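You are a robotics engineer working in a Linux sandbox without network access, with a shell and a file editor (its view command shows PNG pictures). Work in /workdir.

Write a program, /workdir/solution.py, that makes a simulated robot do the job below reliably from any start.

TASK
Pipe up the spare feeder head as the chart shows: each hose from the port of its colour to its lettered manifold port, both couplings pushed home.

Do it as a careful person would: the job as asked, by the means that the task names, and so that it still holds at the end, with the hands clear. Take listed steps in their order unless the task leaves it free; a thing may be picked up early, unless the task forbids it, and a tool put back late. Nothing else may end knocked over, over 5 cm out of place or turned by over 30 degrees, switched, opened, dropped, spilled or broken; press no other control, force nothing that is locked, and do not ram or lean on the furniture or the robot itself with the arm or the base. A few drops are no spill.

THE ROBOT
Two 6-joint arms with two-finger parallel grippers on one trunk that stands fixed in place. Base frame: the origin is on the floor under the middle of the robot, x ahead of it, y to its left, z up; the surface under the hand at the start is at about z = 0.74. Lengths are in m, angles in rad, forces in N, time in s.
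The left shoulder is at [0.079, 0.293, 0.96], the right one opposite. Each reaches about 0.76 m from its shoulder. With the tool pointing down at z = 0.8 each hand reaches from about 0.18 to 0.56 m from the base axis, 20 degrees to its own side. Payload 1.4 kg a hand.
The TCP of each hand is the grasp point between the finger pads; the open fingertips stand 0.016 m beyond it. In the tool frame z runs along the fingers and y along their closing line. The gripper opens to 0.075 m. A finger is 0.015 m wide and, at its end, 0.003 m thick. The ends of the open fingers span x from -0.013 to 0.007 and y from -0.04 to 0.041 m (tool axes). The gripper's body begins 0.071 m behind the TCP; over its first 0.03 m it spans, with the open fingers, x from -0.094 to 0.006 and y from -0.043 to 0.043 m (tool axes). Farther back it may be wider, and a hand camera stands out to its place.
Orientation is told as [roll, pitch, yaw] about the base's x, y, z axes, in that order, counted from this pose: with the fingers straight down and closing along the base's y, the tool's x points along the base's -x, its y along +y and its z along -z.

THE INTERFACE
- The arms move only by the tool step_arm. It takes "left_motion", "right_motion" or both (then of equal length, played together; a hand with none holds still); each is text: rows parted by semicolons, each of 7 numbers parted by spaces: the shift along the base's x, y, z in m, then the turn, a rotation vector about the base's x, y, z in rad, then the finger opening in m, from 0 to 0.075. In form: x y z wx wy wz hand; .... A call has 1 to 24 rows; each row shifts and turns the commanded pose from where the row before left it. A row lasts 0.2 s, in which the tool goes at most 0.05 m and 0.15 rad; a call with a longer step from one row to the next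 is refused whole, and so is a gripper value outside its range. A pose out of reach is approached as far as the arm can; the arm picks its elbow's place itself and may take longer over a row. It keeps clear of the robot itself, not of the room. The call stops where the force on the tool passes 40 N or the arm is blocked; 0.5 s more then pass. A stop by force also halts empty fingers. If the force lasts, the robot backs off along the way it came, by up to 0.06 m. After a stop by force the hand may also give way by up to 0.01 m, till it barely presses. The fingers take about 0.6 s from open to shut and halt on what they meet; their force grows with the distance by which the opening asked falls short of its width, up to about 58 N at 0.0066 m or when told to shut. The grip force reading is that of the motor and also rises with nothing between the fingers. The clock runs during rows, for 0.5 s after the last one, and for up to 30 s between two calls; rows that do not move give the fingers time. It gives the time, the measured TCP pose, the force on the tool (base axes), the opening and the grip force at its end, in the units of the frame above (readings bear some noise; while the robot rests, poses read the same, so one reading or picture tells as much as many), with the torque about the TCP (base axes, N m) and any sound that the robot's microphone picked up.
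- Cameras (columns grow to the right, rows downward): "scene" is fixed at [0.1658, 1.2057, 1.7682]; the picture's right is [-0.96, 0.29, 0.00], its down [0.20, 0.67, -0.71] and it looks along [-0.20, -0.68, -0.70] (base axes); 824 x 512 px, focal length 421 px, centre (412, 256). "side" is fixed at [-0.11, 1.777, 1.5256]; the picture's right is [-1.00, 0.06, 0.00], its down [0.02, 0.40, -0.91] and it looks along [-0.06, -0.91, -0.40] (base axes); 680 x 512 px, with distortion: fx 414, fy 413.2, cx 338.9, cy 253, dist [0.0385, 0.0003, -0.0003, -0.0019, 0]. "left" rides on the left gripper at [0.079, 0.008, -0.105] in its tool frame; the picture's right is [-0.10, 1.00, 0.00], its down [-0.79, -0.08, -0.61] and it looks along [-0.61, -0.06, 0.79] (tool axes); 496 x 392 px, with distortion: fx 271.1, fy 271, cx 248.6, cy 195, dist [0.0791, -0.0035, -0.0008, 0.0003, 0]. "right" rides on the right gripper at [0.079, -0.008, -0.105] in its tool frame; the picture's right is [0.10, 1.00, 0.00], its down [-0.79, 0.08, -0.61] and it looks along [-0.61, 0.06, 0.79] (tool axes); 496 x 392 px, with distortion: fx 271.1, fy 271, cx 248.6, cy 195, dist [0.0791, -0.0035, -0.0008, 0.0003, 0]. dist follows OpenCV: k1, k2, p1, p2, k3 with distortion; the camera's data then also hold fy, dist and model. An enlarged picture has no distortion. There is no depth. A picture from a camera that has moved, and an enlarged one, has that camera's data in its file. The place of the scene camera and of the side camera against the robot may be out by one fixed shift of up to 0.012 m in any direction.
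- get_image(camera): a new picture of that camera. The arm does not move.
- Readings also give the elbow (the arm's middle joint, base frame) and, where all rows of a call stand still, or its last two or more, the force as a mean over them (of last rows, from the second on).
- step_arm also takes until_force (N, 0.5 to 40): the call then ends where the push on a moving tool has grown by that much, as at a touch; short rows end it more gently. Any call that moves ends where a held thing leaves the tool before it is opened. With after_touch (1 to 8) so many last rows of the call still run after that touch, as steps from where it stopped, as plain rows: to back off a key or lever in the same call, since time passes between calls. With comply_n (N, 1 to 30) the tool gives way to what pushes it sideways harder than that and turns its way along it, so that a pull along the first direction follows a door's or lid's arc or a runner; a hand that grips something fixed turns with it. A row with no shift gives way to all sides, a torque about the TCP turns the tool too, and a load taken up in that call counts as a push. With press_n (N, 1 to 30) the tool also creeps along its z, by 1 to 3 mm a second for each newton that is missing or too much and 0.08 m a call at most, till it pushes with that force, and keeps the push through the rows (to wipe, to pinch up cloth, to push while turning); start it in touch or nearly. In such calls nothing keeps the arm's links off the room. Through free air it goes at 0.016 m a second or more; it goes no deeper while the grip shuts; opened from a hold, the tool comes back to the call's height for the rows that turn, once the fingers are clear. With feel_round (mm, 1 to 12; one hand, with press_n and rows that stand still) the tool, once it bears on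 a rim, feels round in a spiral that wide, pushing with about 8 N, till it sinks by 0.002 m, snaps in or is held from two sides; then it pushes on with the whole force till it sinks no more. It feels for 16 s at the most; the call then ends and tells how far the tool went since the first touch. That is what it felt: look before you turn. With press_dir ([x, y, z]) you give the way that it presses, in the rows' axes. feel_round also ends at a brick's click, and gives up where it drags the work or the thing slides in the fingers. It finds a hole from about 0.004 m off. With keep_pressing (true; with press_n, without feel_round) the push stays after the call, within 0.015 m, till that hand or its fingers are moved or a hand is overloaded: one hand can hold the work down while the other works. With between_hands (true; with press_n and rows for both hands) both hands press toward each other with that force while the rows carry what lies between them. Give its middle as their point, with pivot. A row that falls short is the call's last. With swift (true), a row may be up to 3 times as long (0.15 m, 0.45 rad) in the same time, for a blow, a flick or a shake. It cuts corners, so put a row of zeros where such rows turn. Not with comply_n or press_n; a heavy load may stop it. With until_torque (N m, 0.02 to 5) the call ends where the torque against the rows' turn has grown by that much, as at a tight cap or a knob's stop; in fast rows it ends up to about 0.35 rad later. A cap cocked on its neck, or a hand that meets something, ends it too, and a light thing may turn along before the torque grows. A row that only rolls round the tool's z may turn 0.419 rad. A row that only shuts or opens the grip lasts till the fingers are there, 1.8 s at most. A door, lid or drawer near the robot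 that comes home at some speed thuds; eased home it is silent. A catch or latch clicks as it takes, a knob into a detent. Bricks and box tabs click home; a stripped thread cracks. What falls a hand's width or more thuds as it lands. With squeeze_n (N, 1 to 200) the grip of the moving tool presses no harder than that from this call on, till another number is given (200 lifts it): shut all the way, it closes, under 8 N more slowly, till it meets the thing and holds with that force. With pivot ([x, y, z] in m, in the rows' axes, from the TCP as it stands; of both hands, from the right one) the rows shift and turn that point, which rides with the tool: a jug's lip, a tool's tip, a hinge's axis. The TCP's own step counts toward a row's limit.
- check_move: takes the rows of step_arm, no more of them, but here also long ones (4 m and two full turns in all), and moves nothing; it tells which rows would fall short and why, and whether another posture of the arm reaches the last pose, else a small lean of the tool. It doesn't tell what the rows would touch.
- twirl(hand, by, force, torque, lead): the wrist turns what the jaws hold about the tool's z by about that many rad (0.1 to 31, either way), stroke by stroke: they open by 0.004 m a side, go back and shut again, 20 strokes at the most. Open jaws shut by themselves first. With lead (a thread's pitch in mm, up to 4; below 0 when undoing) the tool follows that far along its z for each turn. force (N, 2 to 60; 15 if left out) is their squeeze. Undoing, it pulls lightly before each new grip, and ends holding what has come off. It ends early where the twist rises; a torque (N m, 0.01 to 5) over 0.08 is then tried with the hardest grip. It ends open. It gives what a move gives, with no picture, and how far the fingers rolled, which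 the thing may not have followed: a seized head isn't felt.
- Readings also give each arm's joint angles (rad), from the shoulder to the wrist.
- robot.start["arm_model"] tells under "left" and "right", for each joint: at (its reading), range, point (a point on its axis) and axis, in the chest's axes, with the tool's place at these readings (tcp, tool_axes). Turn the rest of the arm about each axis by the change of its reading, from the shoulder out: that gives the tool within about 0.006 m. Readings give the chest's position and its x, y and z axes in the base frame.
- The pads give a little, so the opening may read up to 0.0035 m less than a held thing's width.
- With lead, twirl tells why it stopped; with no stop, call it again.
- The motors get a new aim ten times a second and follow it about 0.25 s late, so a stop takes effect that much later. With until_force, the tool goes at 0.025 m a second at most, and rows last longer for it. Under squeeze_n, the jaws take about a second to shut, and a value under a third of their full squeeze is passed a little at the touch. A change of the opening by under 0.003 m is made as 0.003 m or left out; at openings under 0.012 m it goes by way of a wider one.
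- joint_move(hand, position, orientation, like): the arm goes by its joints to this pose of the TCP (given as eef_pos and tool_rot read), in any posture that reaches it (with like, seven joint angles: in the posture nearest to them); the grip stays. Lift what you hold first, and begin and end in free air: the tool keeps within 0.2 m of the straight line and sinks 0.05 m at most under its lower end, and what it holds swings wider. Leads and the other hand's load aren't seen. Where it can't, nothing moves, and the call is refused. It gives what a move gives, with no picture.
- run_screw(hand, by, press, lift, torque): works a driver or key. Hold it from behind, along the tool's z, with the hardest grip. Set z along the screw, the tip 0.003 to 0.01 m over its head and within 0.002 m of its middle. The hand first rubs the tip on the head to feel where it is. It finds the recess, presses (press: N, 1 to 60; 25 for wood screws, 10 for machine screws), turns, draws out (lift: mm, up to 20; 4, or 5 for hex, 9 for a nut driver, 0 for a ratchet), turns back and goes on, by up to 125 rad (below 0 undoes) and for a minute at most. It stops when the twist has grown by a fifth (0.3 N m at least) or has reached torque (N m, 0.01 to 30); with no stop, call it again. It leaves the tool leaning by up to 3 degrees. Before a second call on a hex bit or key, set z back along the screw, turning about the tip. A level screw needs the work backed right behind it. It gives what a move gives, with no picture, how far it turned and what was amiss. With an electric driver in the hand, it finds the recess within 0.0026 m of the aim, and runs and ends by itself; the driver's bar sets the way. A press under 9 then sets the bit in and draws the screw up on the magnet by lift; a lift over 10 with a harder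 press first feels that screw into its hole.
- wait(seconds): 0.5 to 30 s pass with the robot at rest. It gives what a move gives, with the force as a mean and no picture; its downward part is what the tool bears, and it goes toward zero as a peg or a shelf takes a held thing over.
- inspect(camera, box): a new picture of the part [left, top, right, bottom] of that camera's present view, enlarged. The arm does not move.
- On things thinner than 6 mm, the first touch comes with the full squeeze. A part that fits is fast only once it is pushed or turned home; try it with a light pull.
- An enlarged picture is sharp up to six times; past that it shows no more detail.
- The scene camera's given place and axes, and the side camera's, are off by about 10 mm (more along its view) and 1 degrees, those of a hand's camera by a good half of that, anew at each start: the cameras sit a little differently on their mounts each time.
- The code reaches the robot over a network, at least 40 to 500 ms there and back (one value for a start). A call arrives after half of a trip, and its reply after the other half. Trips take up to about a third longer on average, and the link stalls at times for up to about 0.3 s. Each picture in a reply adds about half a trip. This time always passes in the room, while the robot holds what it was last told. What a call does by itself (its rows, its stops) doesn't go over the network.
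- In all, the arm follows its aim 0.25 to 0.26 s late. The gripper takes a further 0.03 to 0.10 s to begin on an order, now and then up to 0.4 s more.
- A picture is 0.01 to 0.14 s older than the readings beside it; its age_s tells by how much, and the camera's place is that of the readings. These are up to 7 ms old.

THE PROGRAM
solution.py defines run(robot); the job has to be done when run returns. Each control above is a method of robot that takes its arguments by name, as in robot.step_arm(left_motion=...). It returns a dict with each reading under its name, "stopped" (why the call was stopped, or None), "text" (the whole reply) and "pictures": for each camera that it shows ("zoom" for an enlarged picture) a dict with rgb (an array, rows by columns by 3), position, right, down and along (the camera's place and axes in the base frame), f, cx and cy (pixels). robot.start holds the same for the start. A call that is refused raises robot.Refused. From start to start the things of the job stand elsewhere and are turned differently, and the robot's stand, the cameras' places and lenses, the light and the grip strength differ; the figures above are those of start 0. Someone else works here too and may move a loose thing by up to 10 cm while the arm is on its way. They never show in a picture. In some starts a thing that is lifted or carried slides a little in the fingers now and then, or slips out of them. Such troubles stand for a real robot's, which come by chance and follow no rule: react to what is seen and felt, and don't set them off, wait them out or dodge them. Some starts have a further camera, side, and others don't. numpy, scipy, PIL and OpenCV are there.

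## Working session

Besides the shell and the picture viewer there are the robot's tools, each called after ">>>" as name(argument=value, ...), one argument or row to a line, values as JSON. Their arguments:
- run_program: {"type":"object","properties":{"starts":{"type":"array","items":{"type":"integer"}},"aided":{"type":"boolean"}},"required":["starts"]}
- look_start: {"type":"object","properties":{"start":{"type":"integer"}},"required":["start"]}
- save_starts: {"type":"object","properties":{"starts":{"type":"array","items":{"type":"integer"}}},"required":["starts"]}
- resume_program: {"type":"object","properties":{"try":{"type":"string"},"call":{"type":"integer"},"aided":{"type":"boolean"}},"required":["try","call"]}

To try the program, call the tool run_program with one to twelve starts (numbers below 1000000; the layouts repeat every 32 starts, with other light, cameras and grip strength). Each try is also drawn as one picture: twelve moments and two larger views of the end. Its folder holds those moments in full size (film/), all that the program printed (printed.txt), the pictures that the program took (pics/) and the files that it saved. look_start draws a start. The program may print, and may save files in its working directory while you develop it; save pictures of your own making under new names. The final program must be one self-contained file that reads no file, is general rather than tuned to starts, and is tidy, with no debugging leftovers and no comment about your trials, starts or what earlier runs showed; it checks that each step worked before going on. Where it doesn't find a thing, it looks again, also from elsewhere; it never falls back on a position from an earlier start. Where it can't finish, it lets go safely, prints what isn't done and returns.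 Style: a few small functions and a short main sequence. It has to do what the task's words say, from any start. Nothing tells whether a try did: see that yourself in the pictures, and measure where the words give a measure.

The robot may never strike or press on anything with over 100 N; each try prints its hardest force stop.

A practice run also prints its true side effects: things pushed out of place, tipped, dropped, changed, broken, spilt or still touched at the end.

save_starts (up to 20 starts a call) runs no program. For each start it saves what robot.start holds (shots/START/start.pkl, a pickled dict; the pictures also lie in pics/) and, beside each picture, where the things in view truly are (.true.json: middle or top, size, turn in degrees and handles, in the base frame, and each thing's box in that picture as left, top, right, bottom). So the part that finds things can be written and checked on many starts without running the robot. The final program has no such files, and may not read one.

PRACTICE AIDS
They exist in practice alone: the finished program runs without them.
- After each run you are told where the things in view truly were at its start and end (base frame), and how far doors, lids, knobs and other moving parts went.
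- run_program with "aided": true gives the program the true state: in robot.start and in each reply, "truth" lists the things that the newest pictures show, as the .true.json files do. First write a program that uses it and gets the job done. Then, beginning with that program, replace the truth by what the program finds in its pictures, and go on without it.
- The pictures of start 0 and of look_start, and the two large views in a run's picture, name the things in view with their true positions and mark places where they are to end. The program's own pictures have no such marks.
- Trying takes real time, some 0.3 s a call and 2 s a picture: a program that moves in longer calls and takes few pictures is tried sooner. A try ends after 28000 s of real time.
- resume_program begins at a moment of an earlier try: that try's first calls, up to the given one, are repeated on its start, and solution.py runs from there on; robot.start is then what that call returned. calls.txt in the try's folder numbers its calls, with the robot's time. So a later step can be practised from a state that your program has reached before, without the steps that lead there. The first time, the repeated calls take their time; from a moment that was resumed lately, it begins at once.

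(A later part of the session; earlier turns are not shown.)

View /workdir/v/a.png

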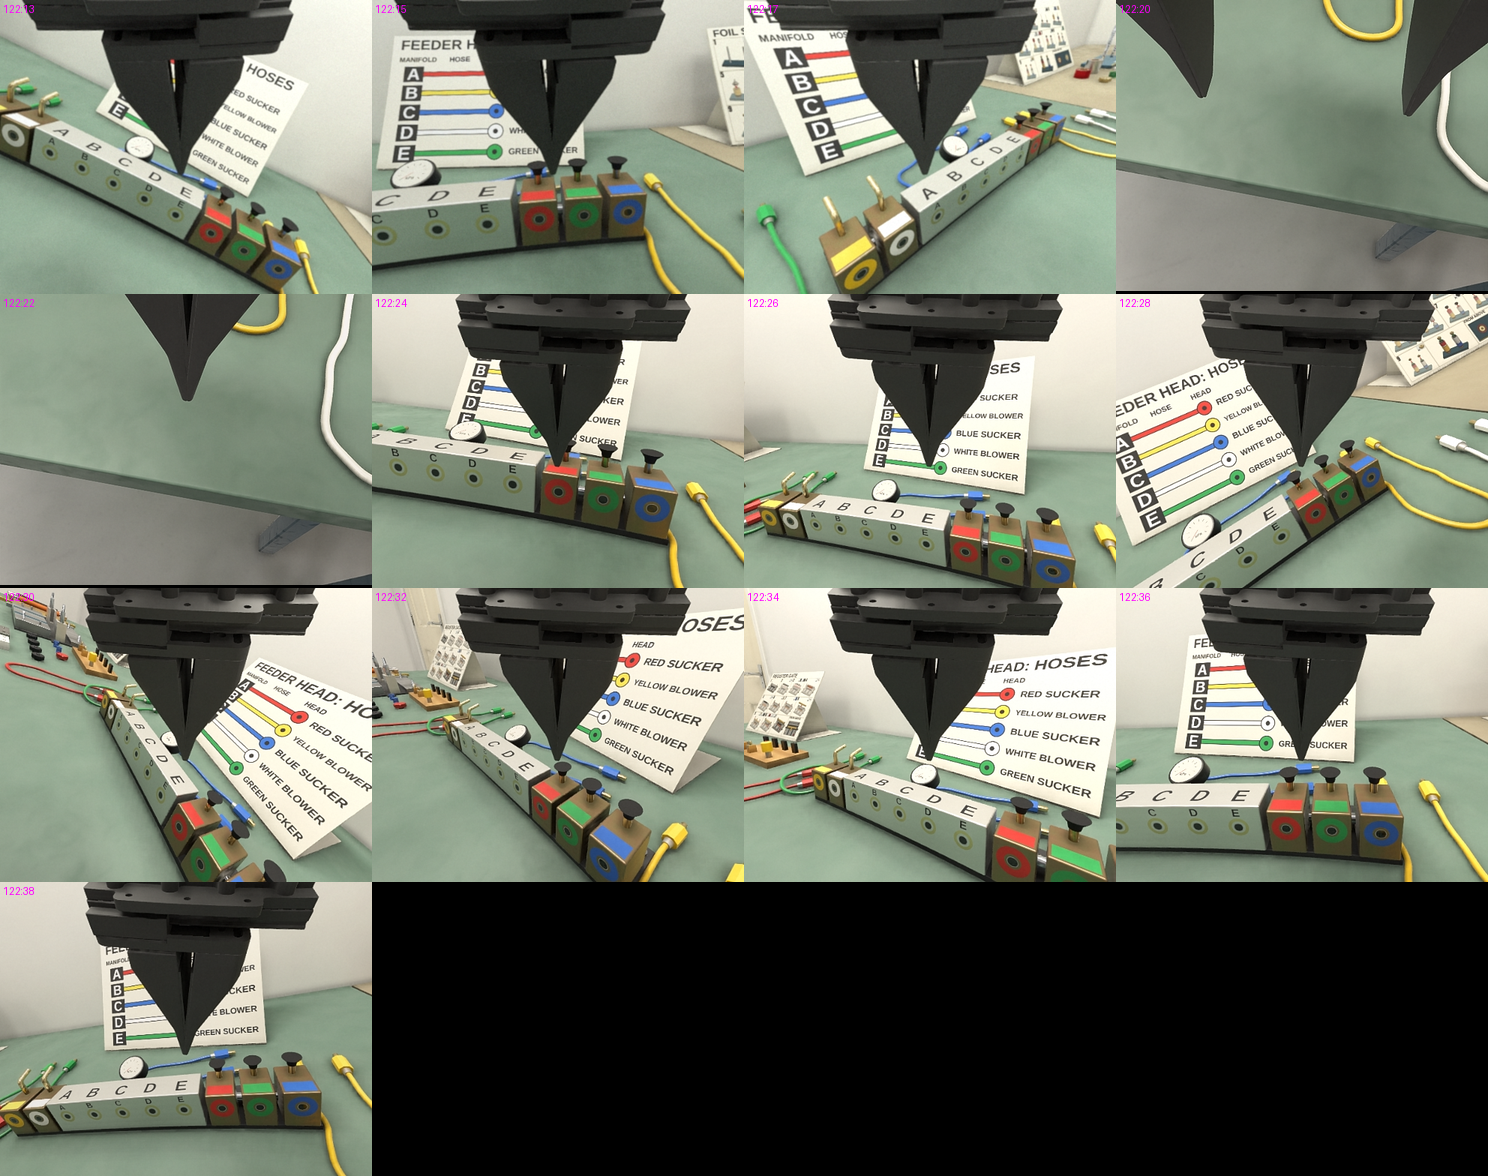

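```bash
cd /workdir; wc -l src/*.py; cat src/p2_head.py
```

```text
   58 src/dev.py
  277 src/p1_core.py
  276 src/p2_head.py
   80 src/p3_fit.py
  198 src/p4_see.py
  241 src/p5_grasp.py
  509 src/p6_job.py
 1639 total

# ---------------------------------------------------------------- colours

# Hue in degrees and saturation of each colour, after dividing by the bench's own colour.
HUES = {"red": (0, 1.1), "yellow": (43, 0.72), "green": (136, 0.52), "blue": (-133, 0.7)}


def light_and_chroma(image):
    light = image.mean(axis=-1) + 0.03
    red, green, blue = np.moveaxis(image, -1, 0) / light
    return light, (2 * red - green - blue) / 6 ** 0.5 + 1j * (green - blue) / 2 ** 0.5


def share(colour, image, ground=1.0):
    """How much of this colour each pixel holds, from 0 to 1. In the image the bench is (1, 1, 1)."""
    light, chroma = light_and_chroma(image)
    if colour == "white":
        return np.float32(np.clip((light / ground - 1.1) / 0.35, 0, 1) * np.clip((0.3 - abs(chroma)) / 0.12, 0, 1))
    hue, full = HUES[colour]
    chroma = chroma * np.exp(-1j * np.radians(hue))
    return np.float32(np.clip(1.4 * (chroma.real - 1.8 * abs(chroma.imag)) / full - 0.1, 0, 1))


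def bench_colour(shot):
    """The colour of the bare bench in this picture: its known tint, as bright as it shows here."""
    pixels = shot.rgb[:len(shot.rgb) // 2:3, ::3].reshape(-1, 3) / shot.arm.tint
    light = pixels.mean(axis=1)
    plain = np.linalg.norm(pixels - light[:, None], axis=1) < 0.055 * light
    return np.float32(shot.arm.tint * np.median(light[plain] if plain.mean() > 0.05 else light))


# ---------------------------------------------------------------- the head, and calibration on it

# The head's frame has its origin in the middle manifold port, x into the ports and y to the left.
PORT_Y = np.array([185, 140, 90, 45, 0, -45, -90, -140, -185, -230]) / 1000
PORT_HEIGHT = 0.040
MANIFOLD = [2, 3, 4, 5, 6]
COLOURED = [0, 1, 7, 8, 9]
FACE_STEP = 0.0005


def ports(head):
    return place(head, np.outer(PORT_Y, LEFT))


def disc(radius):
    """A round kernel with a soft edge; the radius is in pixels."""
    span = np.arange(-15, 16)
    return np.clip(radius + 0.5 - np.hypot(*np.meshgrid(span, span)), 0, 1).astype(np.float32)


def holes(shot, head, ys, zs):
    """Pixels of the dark, round holes that show in this part of the head's face."""
    light = shot.sample(place(head, grid(zs, ys)[..., ::-1])).max(axis=2)
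    core, rim = disc(0.0046 / FACE_STEP), disc(0.007 / FACE_STEP)
    match = cv2.filter2D(light, -1, (rim - core) / (rim - core).sum() - core / core.sum())
    soft = cv2.GaussianBlur(light, (0, 0), 1.5)
    peaks = (match == cv2.dilate(match, np.ones((21, 21)))) & (match > 4)
    circle = about(UP, np.arange(0, 360, 15))[:, :2, 0].T / FACE_STEP
    found = []
    for row, col in np.argwhere(peaks[20:-20, 20:-20]) + 20:
        inner, outer = (soft[tuple(np.rint(circle * radius + [[row], [col]]).astype(int))] for radius in (0.002, 0.009))
        if outer.min() > 1.45 * inner.max() + 4 and outer.max() < 1.6 * outer.min():
            fine = [(a - c) / (2 * (a - 2 * b + c)) * FACE_STEP
                    for a, b, c in (match[row - 1:row + 2, col], match[row, col - 1:col + 2])]
            found.append(shot.pixels(place(head, [0, ys[col] + fine[1], zs[row] + fine[0]])))
    return found


def ring_colours(shot, spots, radius):
    """The colour on a circle round each of these points of the head's face."""
    return np.median(shot.sample(spots[:, None] + radius * about(AHEAD, np.arange(0, 360, 15)) @ UP), axis=1)


def match_row(shot, pixels):
    """Match holes to the row of ports: a score, the head's pose, and the pixel of each port that shows."""
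    spots = shot.on_level(pixels, BENCH + PORT_HEIGHT)
    ring, beyond = ring_colours(shot, spots, 0.013), ring_colours(shot, spots, 0.0175)
    ringed = np.linalg.norm(ring - beyond, axis=1) > 0.12 * np.linalg.norm(beyond, axis=1)
    unlike = np.isin(np.arange(len(PORT_Y)), MANIFOLD)[:, None] == ringed
    spots = spots[:, 0] + 1j * spots[:, 1]
    one, other, left, right = np.int32(combinations(*[range(len(spots))] * 2, *[range(len(PORT_Y))] * 2)).T
    along = (spots[one] - spots[other]) / np.maximum(PORT_Y[left] - PORT_Y[right], 1e-9)
    middle = spots[one] - along * PORT_Y[left]
    gaps = abs((middle[:, None] + along[:, None] * PORT_Y)[..., None] - spots) + unlike
    scores = np.exp(-(gaps.min(axis=2) / 0.005) ** 2).sum(axis=1) * (abs(abs(along) - 1) < 0.12) * (along.imag > 0.8)
    best = scores.argmax()
    head = frame([middle[best].real, middle[best].imag, BENCH + PORT_HEIGHT], turn(UP * np.angle(along[best] / 1j)))
    return scores[best], head, {i: pixels[gap.argmin()] for i, gap in enumerate(gaps[best]) if gap.min() < 0.007}


def search_head(shot):
    """Look for the row of ports anywhere in a picture whose camera may be well askew."""
    pixels, matches, askew = [], [(0, None, {})], copy(shot)
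    for ahead in (0.14, 0.18, 0.22, 0.27, 0.33):
        wall = frame([shot.eye[0] + ahead, shot.eye[1], BENCH + PORT_HEIGHT])
        for pixel in holes(shot, wall, np.arange(-0.36, 0.36, FACE_STEP), np.arange(-0.09, 0.08, FACE_STEP)):
            if all(np.linalg.norm(pixel - other) > 8 for other in pixels):
                pixels.append(pixel)
    for error in combinations(range(-12, 13, 4), range(-12, 13, 4), [0]) if pixels else []:
        askew.pose = frame(shot.eye, turn(np.radians(error)) @ shot.pose[:3, :3])
        matches.append(match_row(askew, np.array(pixels)))
    _, head, seen = max(matches, key=lambda match: match[0])
    return (head, seen) if len(seen) >= 5 and 0 < len(set(seen) & set(MANIFOLD)) < len(seen) else (None, {})


def ports_near(shot, head, within):
    """The pixel of each port that shows within this distance of where it is expected."""
    span = np.arange(-within - 0.011, within + 0.011, FACE_STEP)
    found = {index: holes(shot, head, span + y, span) for index, y in enumerate(PORT_Y)}
    return {index: pixels[0] for index, pixels in found.items() if len(pixels) == 1}


# The corners of the open fingertips that stand out farthest in the hand's picture, in tool axes.
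TIP_CORNERS = np.array([[0.0065, -0.0391, 0.0148], [0.0065, 0.0391, 0.0148]])


def fingertip_pixels(opened, shut):
    """The two open fingertips, from two pictures of the same place; None if they don't stand out."""
    ratio = np.divide(*(cv2.GaussianBlur(shot.rgb.max(axis=2) + 1, (0, 0), 0.8) for shot in (opened, shut)))
    ratio /= np.median(ratio)
    cover = np.clip((0.95 - ratio) / (0.95 - np.percentile(ratio, 3)), 0, 1)
    _, labels, sizes, _ = cv2.connectedComponentsWithStats(
        cv2.morphologyEx(np.uint8(cover > 0.45), cv2.MORPH_OPEN, np.ones((3, 3))))
    tips = []
    for label in 1 + np.argsort(sizes[1:, cv2.CC_STAT_AREA])[-2:]:
        rows, cols = np.nonzero(labels == label)
        top = max(rows.min(), 3)
        col = cols[rows < top + 4].mean()
        tips.append([col, top + 2.5 - cover[top - 3:top + 3, int(col):int(col) + 2].mean(axis=1).sum()])
    tips, expected = np.array(sorted(tips)), opened.pixels(place(opened.tool_read, TIP_CORNERS), opened.read)
    return tips if len(tips) == 2 and np.abs(tips - expected).max() < 0.2 * opened.focal[0] else None


def whitening(shot, points):
    """Weighs the misses of these points' pixels, given that each joint has a little play."""
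    _, pivots, axes = shot.arm.chain(shot.joints)
    base = shot.pixels(points)
    slopes = np.array([(shot.pixels(points - 1e-4 * np.cross(axis, points - pivot)) - base).ravel() / 1e-4
                       for pivot, axis in zip(pivots, axes)])
    slopes *= np.radians([0.1, 0.1, 0.1, 0.15, 0.2, 0.15])[:, None]
    return np.linalg.inv(np.linalg.cholesky(slopes.T @ slopes + np.eye(base.size) * (0.001 * shot.focal[0]) ** 2))


class Calibration:
    """Fits the head's pose, and each arm's joint offsets and camera mount, to what was seen."""
    SPREAD = np.r_[np.radians([1, 1, 1, 2.5, 2.5, 2.5]), 0.005, 0.005, 0.009, np.radians([0.5, 0.5, 0.5, 0.3])]
    # Views of the ports: y along the head, distance, yaw, tilt, roll.
    VIEWS = {"left": [(0.08, 0.22, 0, 35, 0), (0, 0.28, 0, 35, 45), (-0.1, 0.28, -25, 35, -50), (-0.15, 0.22, 0, 33, 0),
                      (0.1, 0.26, -35, 20, 0), (0, 0.3, 0, 25, 0), (0.1, 0.25, 0, 30, -40), (-0.1, 0.25, -30, 30, 20)],
             "right": [(-0.12, 0.24, 0, 33, 0), (-0.12, 0.29, 10, 25, 0), (-0.14, 0.27, 10, 35, 45),
                       (-0.14, 0.27, 10, 35, -45), (-0.17, 0.24, 40, 25, 0), (-0.06, 0.26, 25, 35, 0),
                       (-0.17, 0.22, 0, 25, 0), (-0.1, 0.28, 30, 30, 30)]}

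    def __init__(self, arms):
        self.arms, self.head = arms, None
        self.sightings, self.tips = [], []

    def misfit(self, values):
        self.head = frame(values[:3], turn(UP * values[3]))
        errors = values[4:].reshape(len(self.arms), -1)
        for arm, error in zip(self.arms, errors):
            arm.offsets, arm.mount, arm.play_angle = error[:6], error[6:12], error[12]
        misses = [(errors / self.SPREAD).ravel(), [(values[2] - BENCH - PORT_HEIGHT) / 0.0004]]
        for shot, indices, pixels, weight in self.sightings:
            shot.update()
            misses.append(weight @ (shot.pixels(ports(self.head)[indices]) - pixels).ravel())
        for shot, pixels in self.tips:
            miss = shot.pixels(place(shot.tool_read, TIP_CORNERS), shot.read @ nudge(shot.arm.mount)) - pixels
            misses.append(miss.ravel() / shot.focal[0] / 0.001)
        return np.concatenate(misses)

    def fit(self):
        start = np.r_[self.head[:3, 3], change(frame(), self.head)[5],
                      np.ravel([np.r_[arm.offsets, arm.mount, arm.play_angle] for arm in self.arms])]
        self.misfit(least_squares(self.misfit, start, x_scale=0.01, max_nfev=12).x)

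    def add(self, shot, seen):
        """Take in the ports seen in a picture, but for those that don't fit. False if too few do."""
        while len(seen) >= 4:
            indices, pixels = list(seen), np.array(list(seen.values()))
            self.sightings.append((shot, indices, pixels, whitening(shot, ports(self.head)[indices])))
            self.fit()
            misses = np.linalg.norm(shot.pixels(ports(self.head)[indices]) - pixels, axis=1)
            dbg('sighting', shot.arm.side, indices, misses.max().round(1))
            if misses.max() < 5:
                return True
            self.sightings.pop()
            del seen[indices[misses.argmax()]]
        self.fit()
        return False

    def sight_fingertips(self, arm):
        """Find the fingertips in the hand's picture, and the bench's tint behind them."""
        for y in (0.09, 0.0, 0.18):
            arm.grip = WIDE
            arm.travel(frame([0.30, y + 0.06 * arm.sign, 0.87], FINGERS_DOWN))
            opened = arm.look([115, 50, 385, 215])
            arm.set_grip(0.0)
            tips = fingertip_pixels(opened, arm.look([115, 50, 385, 215]))
            if tips is not None:
                self.tips.append((opened, tips))
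                colour = np.median(opened.rgb.reshape(-1, 3), axis=0)
                arm.tint = colour / colour.mean()
                return
        raise Failure("the %s camera doesn't show the fingertips" % arm.side)

    def find_head(self, arm):
        for y, tilt in ((0.19, 25), (0.05, 25), (0.33, 25), (0.15, 40), (-0.1, 30)):
            arm.travel(frame([0.32, y, 0.95], hand_axes(0, tilt)))
            shot = arm.look()
            self.head, seen = search_head(shot)
            if seen and self.add(shot, seen):
                return
        raise Failure("the feeder head wasn't found")

    def sight_ports(self, arm):
        good = 0
        for y, *view in self.VIEWS[arm.side]:
            arm.travel(view_of(place(self.head, LEFT * y), *view))
            shot = arm.look()
            good += self.add(shot, ports_near(shot, self.head, 0.015) if good > 1 else search_head(shot)[1])
            if good == 5:
                break
        if good < 3:
            raise Failure("the %s camera doesn't show the ports" % arm.side)

    def coloured_ports(self):
        """The port of each colour."""
        rings = {index: [] for index in COLOURED}
        for shot, indices, *_ in self.sightings:
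            for index, ring in zip(indices, ring_colours(shot, ports(self.head)[indices], 0.012) / bench_colour(shot)):
                rings.get(index, []).append(ring)
        rings = np.array([np.median(ring or [np.ones(3)], axis=0) for ring in rings.values()])
        found = {colour: COLOURED[share(colour, rings).argmax()] for colour in HUES if share(colour, rings).max() > 0.3}
        rest = set(COLOURED) - set(found.values())
        if len(rest) > 1:
            raise Failure("the ports' colours can't be told apart")
        return {**found, "white": rest.pop()}


def chart_rows(shot, head):
    """The colours of the chart's bars from row A down to row E; None if they don't all show."""
    sheet = head @ frame([0.33, 0, 0.09], about(LEFT, -55) @ FINGERS_DOWN)
    points = place(sheet, grid(np.arange(-0.2, 0.2, 0.001), np.arange(0.3, -0.3, -0.001)))
    image = shot.sample(points) / bench_colour(shot)
    light, chroma = light_and_chroma(image)
    bright = np.percentile(light, 80)
    paper = np.uint8((light > 0.6 + 0.4 * bright) & (abs(chroma) < 0.3))
    paper = cv2.morphologyEx(paper, cv2.MORPH_CLOSE, np.ones((30, 1)))
    starts = {}
    for colour in HUES:
        bars = cv2.morphologyEx(np.uint8(share(colour, image) * paper > 0.4), cv2.MORPH_OPEN, np.ones((3, 25)))
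        count, labels, sizes, _ = cv2.connectedComponentsWithStats(bars)
        if count < 2:
            return None
        rows, cols = np.nonzero(labels == 1 + sizes[1:, cv2.CC_STAT_AREA].argmax())
        starts[colour] = np.array([rows[cols < cols.min() + 5].mean(), cols.min()])
    order = sorted(starts, key=lambda colour: starts[colour][0])
    steps = np.diff([starts[colour][0] for colour in order])
    row, col = np.int32(2 * starts[order[0]] - starts[order[1]])
    letter_above = np.mean(light[row - 8:row + 8, col - 22:col - 6] < 0.55 * bright) > 0.5
    order.insert(steps.argmax() + 1 if steps.max() > 1.5 * steps.min() else 0 if letter_above else 4, "white")
    dbg('chart', starts, letter_above)
    return order if np.ptp([col for _, col in starts.values()]) < 0.8 * steps.sum() else None


def read_chart(arm, head):
    """The manifold port of each colour."""
    for yaw, tilt in ((0, 42), (-15, 42), (15, 50)):
        arm.travel(view_of(place(head, [0.3, 0, 0.03]), 0.47, yaw, tilt))
        order = chart_rows(arm.look(), head)
        if order:
            return dict(zip(order, MANIFOLD))
    raise Failure("the chart can't be read")
```

```bash
cd /workdir; cat src/p6_job.py
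```

```text
# ---------------------------------------------------------------- handling a hose

STIFFNESS = np.array([300, 300, 300, 14, 14, 14])
FLEX = 0.00027
# The forces that enter a coupling into its port, and those that snap it home.
LIGHT, FIRM = [0, 3, 6, 9, 12], [15, 19, 23, 26, 26]


def give(arm, force, point):
    """The shift and turn of the aim that makes the soft joints press with this force at this point."""
    pose, pivots, axes = arm.chain(arm.joints)
    torques = (np.cross(point - pivots, force) * axes).sum(axis=1)
    return change(pose, arm.chain(arm.joints + torques / STIFFNESS)[0])


def tip_of(arm, hold):
    return place(arm.pose @ np.linalg.inv(hold), AHEAD * STEM)


def push(arm, port, hold, forces):
    """Push the held coupling, at the port or in it, with each force in turn for as long as it yields; then ease off.

    Tells whether it snapped home, and whether it went deeper than the lightest push takes it.
    """
    def go(*aims):
        nonlocal aim
        ran = arm.play([row for old, new in zip((aim, *aims), aims) for row in rows_for(new - old, 0.012)])
        aim = aims[-1] if ran else change(start, arm.read)
        return ran

    inward, start, aim = np.r_[port[:3, 0], 0, 0, 0], arm.read, np.zeros(6)
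    first = mouth = depth = seen_from(port, tip_of(arm, hold))[0]
    lead, trim, step = 0.0, np.zeros(6), 0
    arm.heard("snap")
    for _ in range(len(forces) + 10):
        force, last = forces[step], depth
        lead = max(lead, depth + 0.002 - first)
        trim[2] += 0.00025 * np.clip(arm.force[2], -4, 4)
        steady, peak = (lead * inward + trim + give(arm, part * inward[:3], tip_of(arm, hold))
                        for part in (min(force, 15), force))
        pressing = go(*([peak, peak + 0.001 * inward, peak + 0.002 * inward, steady] if force > 15 else [steady]))
        depth = seen_from(port, tip_of(arm, hold))[0] - FLEX * min(force, 15) * pressing
        mouth = depth if force <= 3 else mouth
        step += depth - last < 0.0015
        dbg('push', force, 'tip', (seen_from(port, tip_of(arm, hold)) * 1000).round(1), 'depth %.1f' % (depth * 1000), arm.force, pressing, 'SNAP' * ('snap' in arm.sounds))
        if "snap" in arm.sounds or not pressing or step == len(forces) or (force == 12 and depth - mouth < 0.0025):
            break
    go((depth - first) * inward)
    dbg('eased', arm.force, 'in %.1f' % (1000 * (depth - mouth)))
    return arm.heard("snap"), depth - mouth >= 0.0025


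def draw_out(arm, port, force):
    """Draw the held coupling straight back from this port, which holds it with about this force."""
    pull = give(arm, -force * port[:3, 0], port[:3, 3])
    arm.play(rows_for(pull, 0.008) + rows_for(np.r_[-0.05 * port[:3, 0], 0, 0, 0], 0.006) + rows_for(-pull, 0.008))
    dbg('drawn', arm.width, arm.sounds, arm.reply['stopped'])
    arm.heard("pop")


def grip(arm, squeeze):
    """Shut the fingers; the width of what they hold."""
    arm.set_grip(0.0, squeeze_n=squeeze)
    return arm.width


def holds(arm):
    return arm.grip == 0 and arm.width > 0.002


def let_go(arm, wider=0.0):
    """Open the fingers and lift them clear, opening them this much wider on the way."""
    arm.set_grip(max(arm.width + 0.016, 0.024))
    arm.grip += wider
    arm.move(shifted(arm.pose, UP * 0.07), pace=0.025)


def put_down(arm):
    """Lower what is held till it touches something or is on the bench, and let go."""
    if holds(arm):
        arm.play(rows_for(np.r_[UP * min(BENCH + 0.022 - arm.pose[2, 3], 0), 0, 0, 0], 0.01), until_force=6)
    let_go(arm)


def feel_down(arm, tool):
    """Lower the open fingers from just over this pose till they touch; False if something keeps them well above it."""
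    # The lower finger of a leaning hand rises as it shuts, and the hand has to follow it down.
    drop = UP * 0.009 * abs(tool[2, 1])
    for _ in range(2):
        arm.play([np.r_[UP * -0.002, 0, 0, 0]] * 11, until_force=5)
        dbg('down', (change(tool, arm.pose) * [1000, 1000, 1000, 57, 57, 57]).round(1), arm.force, bool(arm.reply['stopped']))
        miss = change(tool, arm.pose)[:3] - drop
        if miss[2] < 0.008:
            break
    # If the bench is higher than was thought, what was seen on it lies nearer the camera.
    ray = tool[:3, 3] - arm.shot.eye
    shift = (0.75 * np.clip(miss[2], -0.004, 0.006) * ray / ray[2] - 0.5 * miss) * [1, 1, 0]
    steps = UP * 0.005, shift, UP * -0.0035, UP * -0.002 - drop
    return miss[2] < 0.012 and arm.play([np.r_[step, 0, 0, 0] for step in steps])


def pick(grasp):
    """Go down to the bench and take hold; False if the fingers find nothing or something else."""
    arm, tool, aside = grasp.arm, grasp.tool, grasp.aside
    squeeze, least, most = (200, 0.0143, 0.0185) if grasp.site.behind < BODY else (40, 0.002, 0.0063)
    dbg('aside', aside, np.round(clutter_beside(_LAST['job'].bench, grasp.site), 1))
    if (arm.travel(shifted(tool, UP * 0.1 + aside), shifted(tool, UP * 0.042 + aside))
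            and arm.move(shifted(tool, UP * 0.02), shifted(tool, UP * 0.011), pace=0.012)
            and feel_down(arm, tool) and least < grip(arm, squeeze) < most):
        return True
    dbg('bad width', arm.width, arm.reply['stopped'])
    let_go(arm)
    return False


def carry_hose(grasp, stops, goal):
    """Lift a loose hose till all of it hangs free, and bring it down through these stops to this pose of the tool."""
    arm, start = grasp.arm, grasp.arm.pose
    height = max(0.56 - 0.8 * grasp.site.behind, 0.37)
    levels = np.linspace(start[2, 3] - BENCH, height, 5)[1:]
    ascent = [aloft(arm, start[:3, 3], level, start[:3, :3]) for level in levels]
    over = aloft(arm, stops[0][:3, 3], height, stops[0][:3, :3])
    return (arm.move(shifted(start, UP * 0.04), *arm.route(*ascent, over), pace=0.03)
            and arm.move(*arm.route(*stops), goal, pace=0.025))


def carry_end(grasp, goal):
    """Draw the loose end of a plugged hose from under what lies on its tip, and carry it over the others to this pose.

    False if it is caught on the way.
    """
    arm = grasp.arm
    drawn = shifted(arm.pose, UP * 0.02 - 0.03 * (arm.pose @ np.linalg.inv(hold_of(grasp)))[:3, 0])
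    over = [shifted(pose, UP * (BENCH + 0.13 - pose[2, 3])) for pose in (drawn, goal)]
    ran = arm.move(*arm.route(drawn, *over), goal, pace=0.03, until_force=10)
    dbg('carried', ran, arm.force, arm.sounds)
    return ran


def hold_in_picture(shot):
    """The tool's pose in the held coupling's frame; None if the coupling doesn't sit fit for plugging."""
    guesses = [shot.tool @ np.linalg.inv(frame(HOLD[:3, 3] + UP * rise, about(LEFT, pitch) @ HOLD[:3, :3]))
               @ frame(axes=about(AHEAD, roll))
               for rise, pitch in ((-0.002, 0), (0.003, 0), (-0.005, -12)) for roll in (0, -9, 9, -18, 18)]
    couplings, fits = zip(*(fit_edges(shot, guess, HELD_EDGES, [3, 0.7, 2, 3, 4, 1]) for guess in guesses))
    options = np.linalg.inv(couplings) @ shot.tool
    best = np.argmax(fits - 0.2 * abs(change(HOLD, options)[:, 4]))
    hold = frame(axes=turn(-AHEAD * change(HOLD, options[best])[3])) @ options[best]
    x, _, z, _, pitch, _ = change(HOLD, hold)
    dbg('sight', 'fit %.2f' % fits[best], 'hold', (change(HOLD, options[best]) * [1000, 1000, 1000, 57, 57, 57]).round(1))
    return hold if fits[best] > 0.5 and -0.01 < x < 0.0115 and z < 0.007 and -0.3 < pitch < 0.16 else None


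def before(port, gap, hold=HOLD):
    """The tool's pose when the held coupling's shoulder is this far from the port."""
    return port @ frame(-AHEAD * gap) @ hold


def take_plugged(arm, port, gap=0.004):
    """Take hold of the coupling whose shoulder is this far from this port; False if there is none."""
    if holds(arm):
        arm.set_grip(0.032)
    arm.move(before(port, gap), pace=0.008)
    dbg('regrip', tip_truth(port), arm.reply['stopped'])
    return grip(arm, 200) > 0.012


def hover(arm, port):
    """Bring the open fingers just over the coupling in this port."""
    arm.grip = 0.032
    arm.travel(shifted(before(port, 0.004), UP * 0.07), shifted(before(port, 0.004), UP * 0.02))


def line_up(arm, port, hold, offset):
    """Bring the held coupling's tip to the port's mouth. Gives the port and the hold as they were seen, or None."""
    # The picture is taken after a step forward, so that the joints' play lies as it will at the port.
    if not arm.move(before(port, 0.066, hold), before(port, 0.046, hold), pace=0.008) or arm.width < 0.012:
        return None
    shot = arm.zoom(place(port, -AHEAD * 0.05), 66)
    hold = hold_in_picture(shot)
    if hold is None:
        return None
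    seen, fit = fit_edges(shot, port, PORT_EDGES, [1.5, 2, 2, 0, 0, 0])
    dbg('ring', '%.2f' % fit, (change(port, seen)[:3] * 1000).round(1))
    port = seen if fit > 0.6 else port
    aim = port @ frame(offset - AHEAD * 0.004)
    arm.move(before(aim, STEM + 0.006, hold), pace=0.008)
    for _ in range(4):
        arm.move(before(aim, STEM, hold), pace=0.003)
        dbg('at', (seen_from(port, tip_of(arm, hold)) * 1000).round(1), tip_truth(port))
        if (abs(seen_from(aim, tip_of(arm, hold))) < [0.0025, 0.0015, 0.0015]).all():
            break
    return port, hold


def insert(arm, port):
    """Enter the held coupling into the port in front of it and push it home."""
    hold = HOLD
    for offset in np.array([[0, 0, 1], [0, 1, 2.5], [0, -1.5, 0.5], [0, 2, 0], [0, 0, 4]]) / 1000:
        sighted = line_up(arm, port, hold, offset)
        if sighted is None:
            return False
        seen, hold = sighted
        # Fingers that are far forward on the coupling would meet the port before it is home.
        home, entered = push(arm, seen, hold, LIGHT if change(HOLD, hold)[0] > 0.007 else LIGHT + FIRM)
        if entered and not home:
            gap, hold = STEM + 0.002 - seen_from(seen, tip_of(arm, hold))[0], HOLD
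            home = take_plugged(arm, seen, gap) and push(arm, seen, hold, FIRM)[0]
        if home:
            return True
        draw_out(arm, port, 5 * entered)
    return False


def press_home(arm, port):
    """Push the coupling in this port, with a new hold each time, till it goes no deeper; False if there is none."""
    hover(arm, port)
    for _ in range(3):
        if not take_plugged(arm, port):
            return False
        if not any(push(arm, port, HOLD, [23])):
            break
    return True


# ---------------------------------------------------------------- the job

class Job:
    """The hoses are piped from the middle outward, so that each loose end comes to lie clear of the plugged hoses."""
    # Places to look at, in the head's frame.
    SURVEY = [(0.14, -0.37), (-0.06, -0.37), (-0.11, -0.16), (-0.11, 0.08), (0.16, 0), (0.14, 0.34), (-0.04, 0.36)]
    FRONT_EDGE = [(-0.19, 0.22), (-0.19, -0.02), (-0.19, -0.2)]

    def __init__(self, arms):
        self.arms, self.plugger = arms, arms[0]
        self.pairs, self.expected, self.failed, self.tried = {}, {}, [], []

    def prepare(self):
        """Calibrate on the head, look over the bench, and read the chart and the ports' colours."""
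        calibration = Calibration(self.arms)
        for arm in self.arms:
            calibration.sight_fingertips(self.use(arm))
            if arm is self.plugger:
                calibration.find_head(arm)
            calibration.sight_ports(arm)
        self.head, self.bench = calibration.head, Bench(calibration.head)
        self.ports = self.head @ frame(np.outer(PORT_Y, LEFT))
        self.places = place(self.head, [(x, y, -PORT_HEIGHT) for x, y in self.SURVEY + self.FRONT_EDGE])
        for point in self.places[:len(self.SURVEY)]:
            self.overlook(point)
        lettered, coloured = read_chart(self.use(self.plugger), self.head), calibration.coloured_ports()
        middles = {colour: PORT_Y[[lettered[colour], coloured[colour]]].mean() for colour in lettered}
        centre = min(middles.values(), key=abs)
        order = sorted(middles, key=lambda colour: (middles[colour] < centre, abs(middles[colour] - centre)))
        self.pairs = {colour: sorted((lettered[colour], coloured[colour])) for colour in order}

    def use(self, arm):
        """Get the other arm out of this one's way."""
        self.arms[arm is self.arms[0]].park()
        return arm

    def overlook(self, point, swing=0, tilt=0):
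        """Look at this point from this far round to the side, with the hand at this tilt or the least it can have."""
        far = seen_from(self.head, point)[1] < -0.27 and np.linalg.norm((point - self.plugger.points[0])[:2]) > 0.57
        arm = self.use(self.arms[int(far)])
        yaw = 0.6 * heading(point - arm.points[0]) + swing
        poses = np.array([view_of(point, distance, yaw, tilt + more)
                          for more in range(0, 33, 8) for distance in (0.36, 0.32, 0.28)])
        arm.grip = min(arm.grip, 0.024)
        arm.travel(poses[arm.reaches(poses).argmax()])
        self.bench.see(arm.look())
        return arm.shot

    def anchored(self, colour):
        return not self.bench.plugged.isdisjoint(self.pairs[colour])

    def choose(self, colour, arms, sites, sides):
        """The best grasp at these sites. Rather than reach in among the plugged hoses, it is better to start over."""
        grasp = best_grasp(self.bench, arms, sites, sides, self.failed, self.anchored(colour) or bool(self.tried))
        if grasp and self.anchored(colour) and grasp.cost > 1.5 + 0.15 * len(self.tried):
            dbg('too costly', desc(grasp))
            return None
        return grasp

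    def grasp_in_view(self, colour, sides, clarity):
        bulk = self.bench.POINTS[self.bench.strands(colour) > 0.5]
        sites = [site for end in self.bench.ends(colour, clarity) for site in sites_of(end, curl(end, bulk))]
        if self.anchored(colour):
            return self.choose(colour, self.arms, [site for site in sites if site.behind < NEAR_END], sides)
        grasp = self.choose(colour, self.arms, sites, sides)
        if grasp and grasp.cost < 2.3:
            return grasp
        sites += [site for end in self.bench.stretches(colour) for site in sites_of(end, curl(end, bulk))
                  if site.behind > NEAR_END]
        return self.choose(colour, self.arms, sites, sides)

    def find(self, colour, sides):
        """The best grasp on what is loose of this hose: looks where it should be, then elsewhere and less strictly."""
        point = self.expected.pop(colour) if colour in self.expected else self.bench.where(colour)
        others = sorted(self.places, key=lambda other: np.linalg.norm(other - point))
        if self.anchored(colour):
            others = [other for other in others if other[0] < self.head[0, 3]][:4]
        for looks, point in enumerate([point, *others]):
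            self.overlook(point)
            grasp = self.grasp_in_view(colour, sides, max(4.5 - 0.15 * looks, 4.2))
            dbg('find', colour, sides, self.bench.shot.arm.side, point, desc(grasp), tru(colour))
            if grasp:
                return grasp
        return None

    def find_raised(self, colour, sides):
        """The best grasp on a loose hose that leans on the head or lies across the plugged hoses."""
        x, y, _ = self.bench.where(colour)
        point = np.array([min(x, self.head[0, 3] + 0.03), y, BENCH + 0.06])
        shots = [self.overlook(point, swing, tilt) for swing, tilt in ((-40, 16), (0, 32), (40, 16), (0, 0))]
        self.bench.forget(colour)
        grasp = self.choose(colour, self.arms, raised_sites(self.bench, shots, colour, point), sides)
        self.bench.see(shots[-1])
        dbg('find raised', colour, point, desc(grasp))
        return grasp

    def aim(self, colour, grasp, sides):
        """Look at a site on the bench from just over it, and choose the grasp anew from there."""
        arm, site = grasp.arm, grasp.site
        arm.travel(frame(site.pose[:3, 3], grasp.tool[:3, :3]) @ frame([0, 0, -0.12]))
        self.bench.see(arm.look())
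        if site.behind < BODY:
            couplings = self.bench.coupling_near(colour, site.pose @ site.coupling)
            poses = [grip_site(coupling, site.side).pose for coupling in couplings]
        else:
            poses = self.bench.hose_near(colour, site.pose)
        return self.choose(colour, [arm], [site._replace(pose=pose) for pose in poses], sides)

    def take(self, colour, grasp, sides):
        """Take hold at the site of this grasp. Gives the grasp as it was made, or None."""
        arm, point = self.use(grasp.arm), grasp.site.pose[:3, 3]
        arm.grip = radius_and_opening(grasp.site)[1]
        if point[2] < BENCH + 0.015:
            grasp = self.aim(colour, grasp, sides)
        dbg('close', desc(grasp))
        if grasp is None or not pick(grasp):
            self.failed.append(point)
            return None
        dbg('picked', arm.width, tru(colour))
        self.bench.forget(colour)
        self.failed = []
        return grasp

    def plug(self, index):
        if not insert(self.plugger, self.ports[index]):
            return False
        let_go(self.plugger)
        self.bench.plugged.add(index)
        return True

    def release(self, colour, arm, arrived):
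        """Let go of a hose, at the place meant for it or wherever it has got to."""
        dbg('set down', arrived, arm.width, str(arm.reply['stopped'])[:100], tru(colour))
        self.expected[colour] = np.r_[arm.pose[:2, 3], BENCH]
        if arrived:
            let_go(arm, wider=0.03)
        else:
            put_down(arm)

    def transfer(self, colour, grasp, sides):
        """Lay the held hose where an end of one of these sides can be taken for plugging, or else put it back."""
        arm = grasp.arm
        spot, wanted = spot_for_hose(self.bench, grasp, self.plugger, sides, self.tried)
        self.tried.append(spot[:3, 3])
        arrived = holds(arm) and carry_hose(grasp, descent(grasp, spot), shifted(spot @ hold_of(grasp), UP * 0.005))
        if holds(arm) and not arrived:
            arm.travel(shifted(grasp.tool, UP * 0.02))
        self.release(colour, arm, arrived)
        if arrived:
            self.expected[colour] = place(wanted, -AHEAD * 0.04)

    def good_sides(self, colour):
        """The ends that are good to begin with, as the other can land in the clear; the right end is 1."""
        costs = {side: landing(self.bench, self.ports[index], side, self.tried)[0]
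                 for side, index in zip((-1, 1), self.pairs[colour])}
        dbg('landings', {side: round(float(cost), 2) for side, cost in costs.items()})
        return [side for side, cost in costs.items() if cost < min(costs.values()) + 0.1 + 0.01 * len(self.tried)]

    def plug_first(self, colour, grasp, ahead=0.0):
        """Plug in the held end of a loose hose, so that its other end lands in the clear, or this much farther ahead."""
        side = grasp.site.side
        index = self.pairs[colour][int(side > 0)]
        port = self.ports[index]
        _, spread, spot = landing(self.bench, port, side, self.tried)
        self.tried.append(spot[:3, 3])
        self.expected[colour] = spot[:3, 3] + LEFT * side * 0.04
        dbg('spread', spread, spot[:2, 3], ahead)
        return carry_hose(grasp, descent(grasp, port, spread, 0.06 - ahead), before(port, 0.06)) and self.plug(index)

    def first_end(self, colour):
        """Plug in one end of a loose hose, or lay the hose where that can be done. False if it isn't to be had."""
        sides = self.good_sides(colour)
        one, other = (self.find_raised, self.find) if len(self.failed) % 3 == 2 else (self.find, self.find_raised)
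        grasp = one(colour, sides) or other(colour, sides)
        if grasp is None:
            return False
        grasp = self.take(colour, grasp, sides)
        if grasp and not (grasp.plugs and self.plug_first(colour, grasp)):
            self.transfer(colour, grasp, sides)
        return True

    def second_end(self, colour, first, second):
        """Plug in the loose end of a hose, or lay it where that can be done. False if it isn't to be had."""
        grasp = self.find(colour, [-1, 1])
        if grasp is None:
            return False
        self.expected[colour] = grasp.site.pose[:3, 3]
        grasp = self.take(colour, grasp, [-1, 1])
        if grasp is None:
            return True
        if grasp.plugs and not carry_end(grasp, before(self.ports[second], 0.033)):
            self.release(colour, grasp.arm, False)
        elif not (grasp.plugs and self.plug(second)):
            spot = spot_for_end(self.bench, grasp, self.plugger, first, second, self.tried)
            self.tried.append(spot[:3, 3])
            goal = grasp.arm.nearest(shifted(spot @ hold_of(grasp), UP * 0.005))
            self.release(colour, grasp.arm, holds(grasp.arm) and carry_end(grasp, goal))
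        return True

    def start_over(self, colour, first, second, ahead):
        """Draw the plugged end out again. Then land the other end this much farther ahead, or lay the hose afresh."""
        arm, port = self.use(self.plugger), self.ports[first]
        site = grip_site(port @ frame([-0.06, 0, HALF_WIDTH - PORT_HEIGHT]), np.sign(first - second))
        hover(arm, port)
        if take_plugged(arm, port):
            draw_out(arm, port, 10)
        dbg('unplugged', arm.width, arm.reply.get('heard'), arm.reply['stopped'])
        self.bench.plugged.discard(first)
        self.bench.forget(colour)
        grasp = Grasp(0, arm, site, site.pose @ tool_on(HALF_WIDTH), np.zeros(3), False)
        if not (ahead and holds(arm) and self.plug_first(colour, grasp, ahead)):
            self.transfer(colour, grasp, self.good_sides(colour))

    def connect(self, colour):
        """Go on with a hose until both its ends are in, it can't be had, or the attempts are used up."""
        self.failed, self.tried, relaid, ahead = [], [], 0, 0.0
        for _ in range(18):
            first, second = sorted(self.pairs[colour], key=lambda index: index not in self.bench.plugged)
            if second in self.bench.plugged:
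                return
            if first not in self.bench.plugged:
                if not self.first_end(colour):
                    return
            elif relaid < 4 and self.second_end(colour, first, second):
                relaid += 1
            else:
                relaid, ahead = 0, (ahead + 0.07 if ahead < 0.1 and self.bench.runs_off(colour) else 0.0)
                self.start_over(colour, first, second, ahead)

    def popped(self):
        """Whether a coupling was heard to come out of its port."""
        return any([arm.heard("pop") for arm in self.arms])

    def secure(self):
        """Push every coupling once more, as work on the other hoses may have drawn it out."""
        arm = self.use(self.plugger)
        for _ in range(3):
            for index in sorted(self.bench.plugged):
                if not press_home(arm, self.ports[index]):
                    self.bench.plugged.discard(index)
                let_go(arm)
                dbg('secured', index, index in self.bench.plugged, tip_truth(self.ports[index]))
            if not self.popped():
                return

    def undone(self):
        """The colours of the hoses that aren't in at both ends, in the order of work."""
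        if not self.pairs:
            return [*HUES, "white"]
        return [colour for colour, pair in self.pairs.items() if set(pair) - self.bench.plugged]

    def pipe_up(self):
        """Connect hose after hose; one that doesn't get done is tried again after the others."""
        setbacks = dict.fromkeys(self.pairs, 0)
        for _ in range(14):
            colour = min(self.undone(), key=setbacks.get, default=None)
            if colour is None or setbacks[colour] == 3:
                return
            self.connect(colour)
            setbacks[colour] += colour in self.undone()
            if self.popped() or not self.undone():
                self.secure()


def withdraw(arm):
    """Put down anything that is still held, and move the hand clear."""
    if holds(arm):
        put_down(arm)
    arm.park()


def run(robot):
    job = Job([Arm(robot, "left"), Arm(robot, "right")])
    _LAST['job'] = job
    try:
        job.prepare()
        job.pipe_up()
    except (Failure, robot.Refused) as trouble:
        print("Stopped:", trouble)
    for arm in job.arms:
        withdraw(arm)
    print("Not done: the hoses " + ", ".join(job.undone()) if job.undone() else "All five hoses are piped up.")
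```

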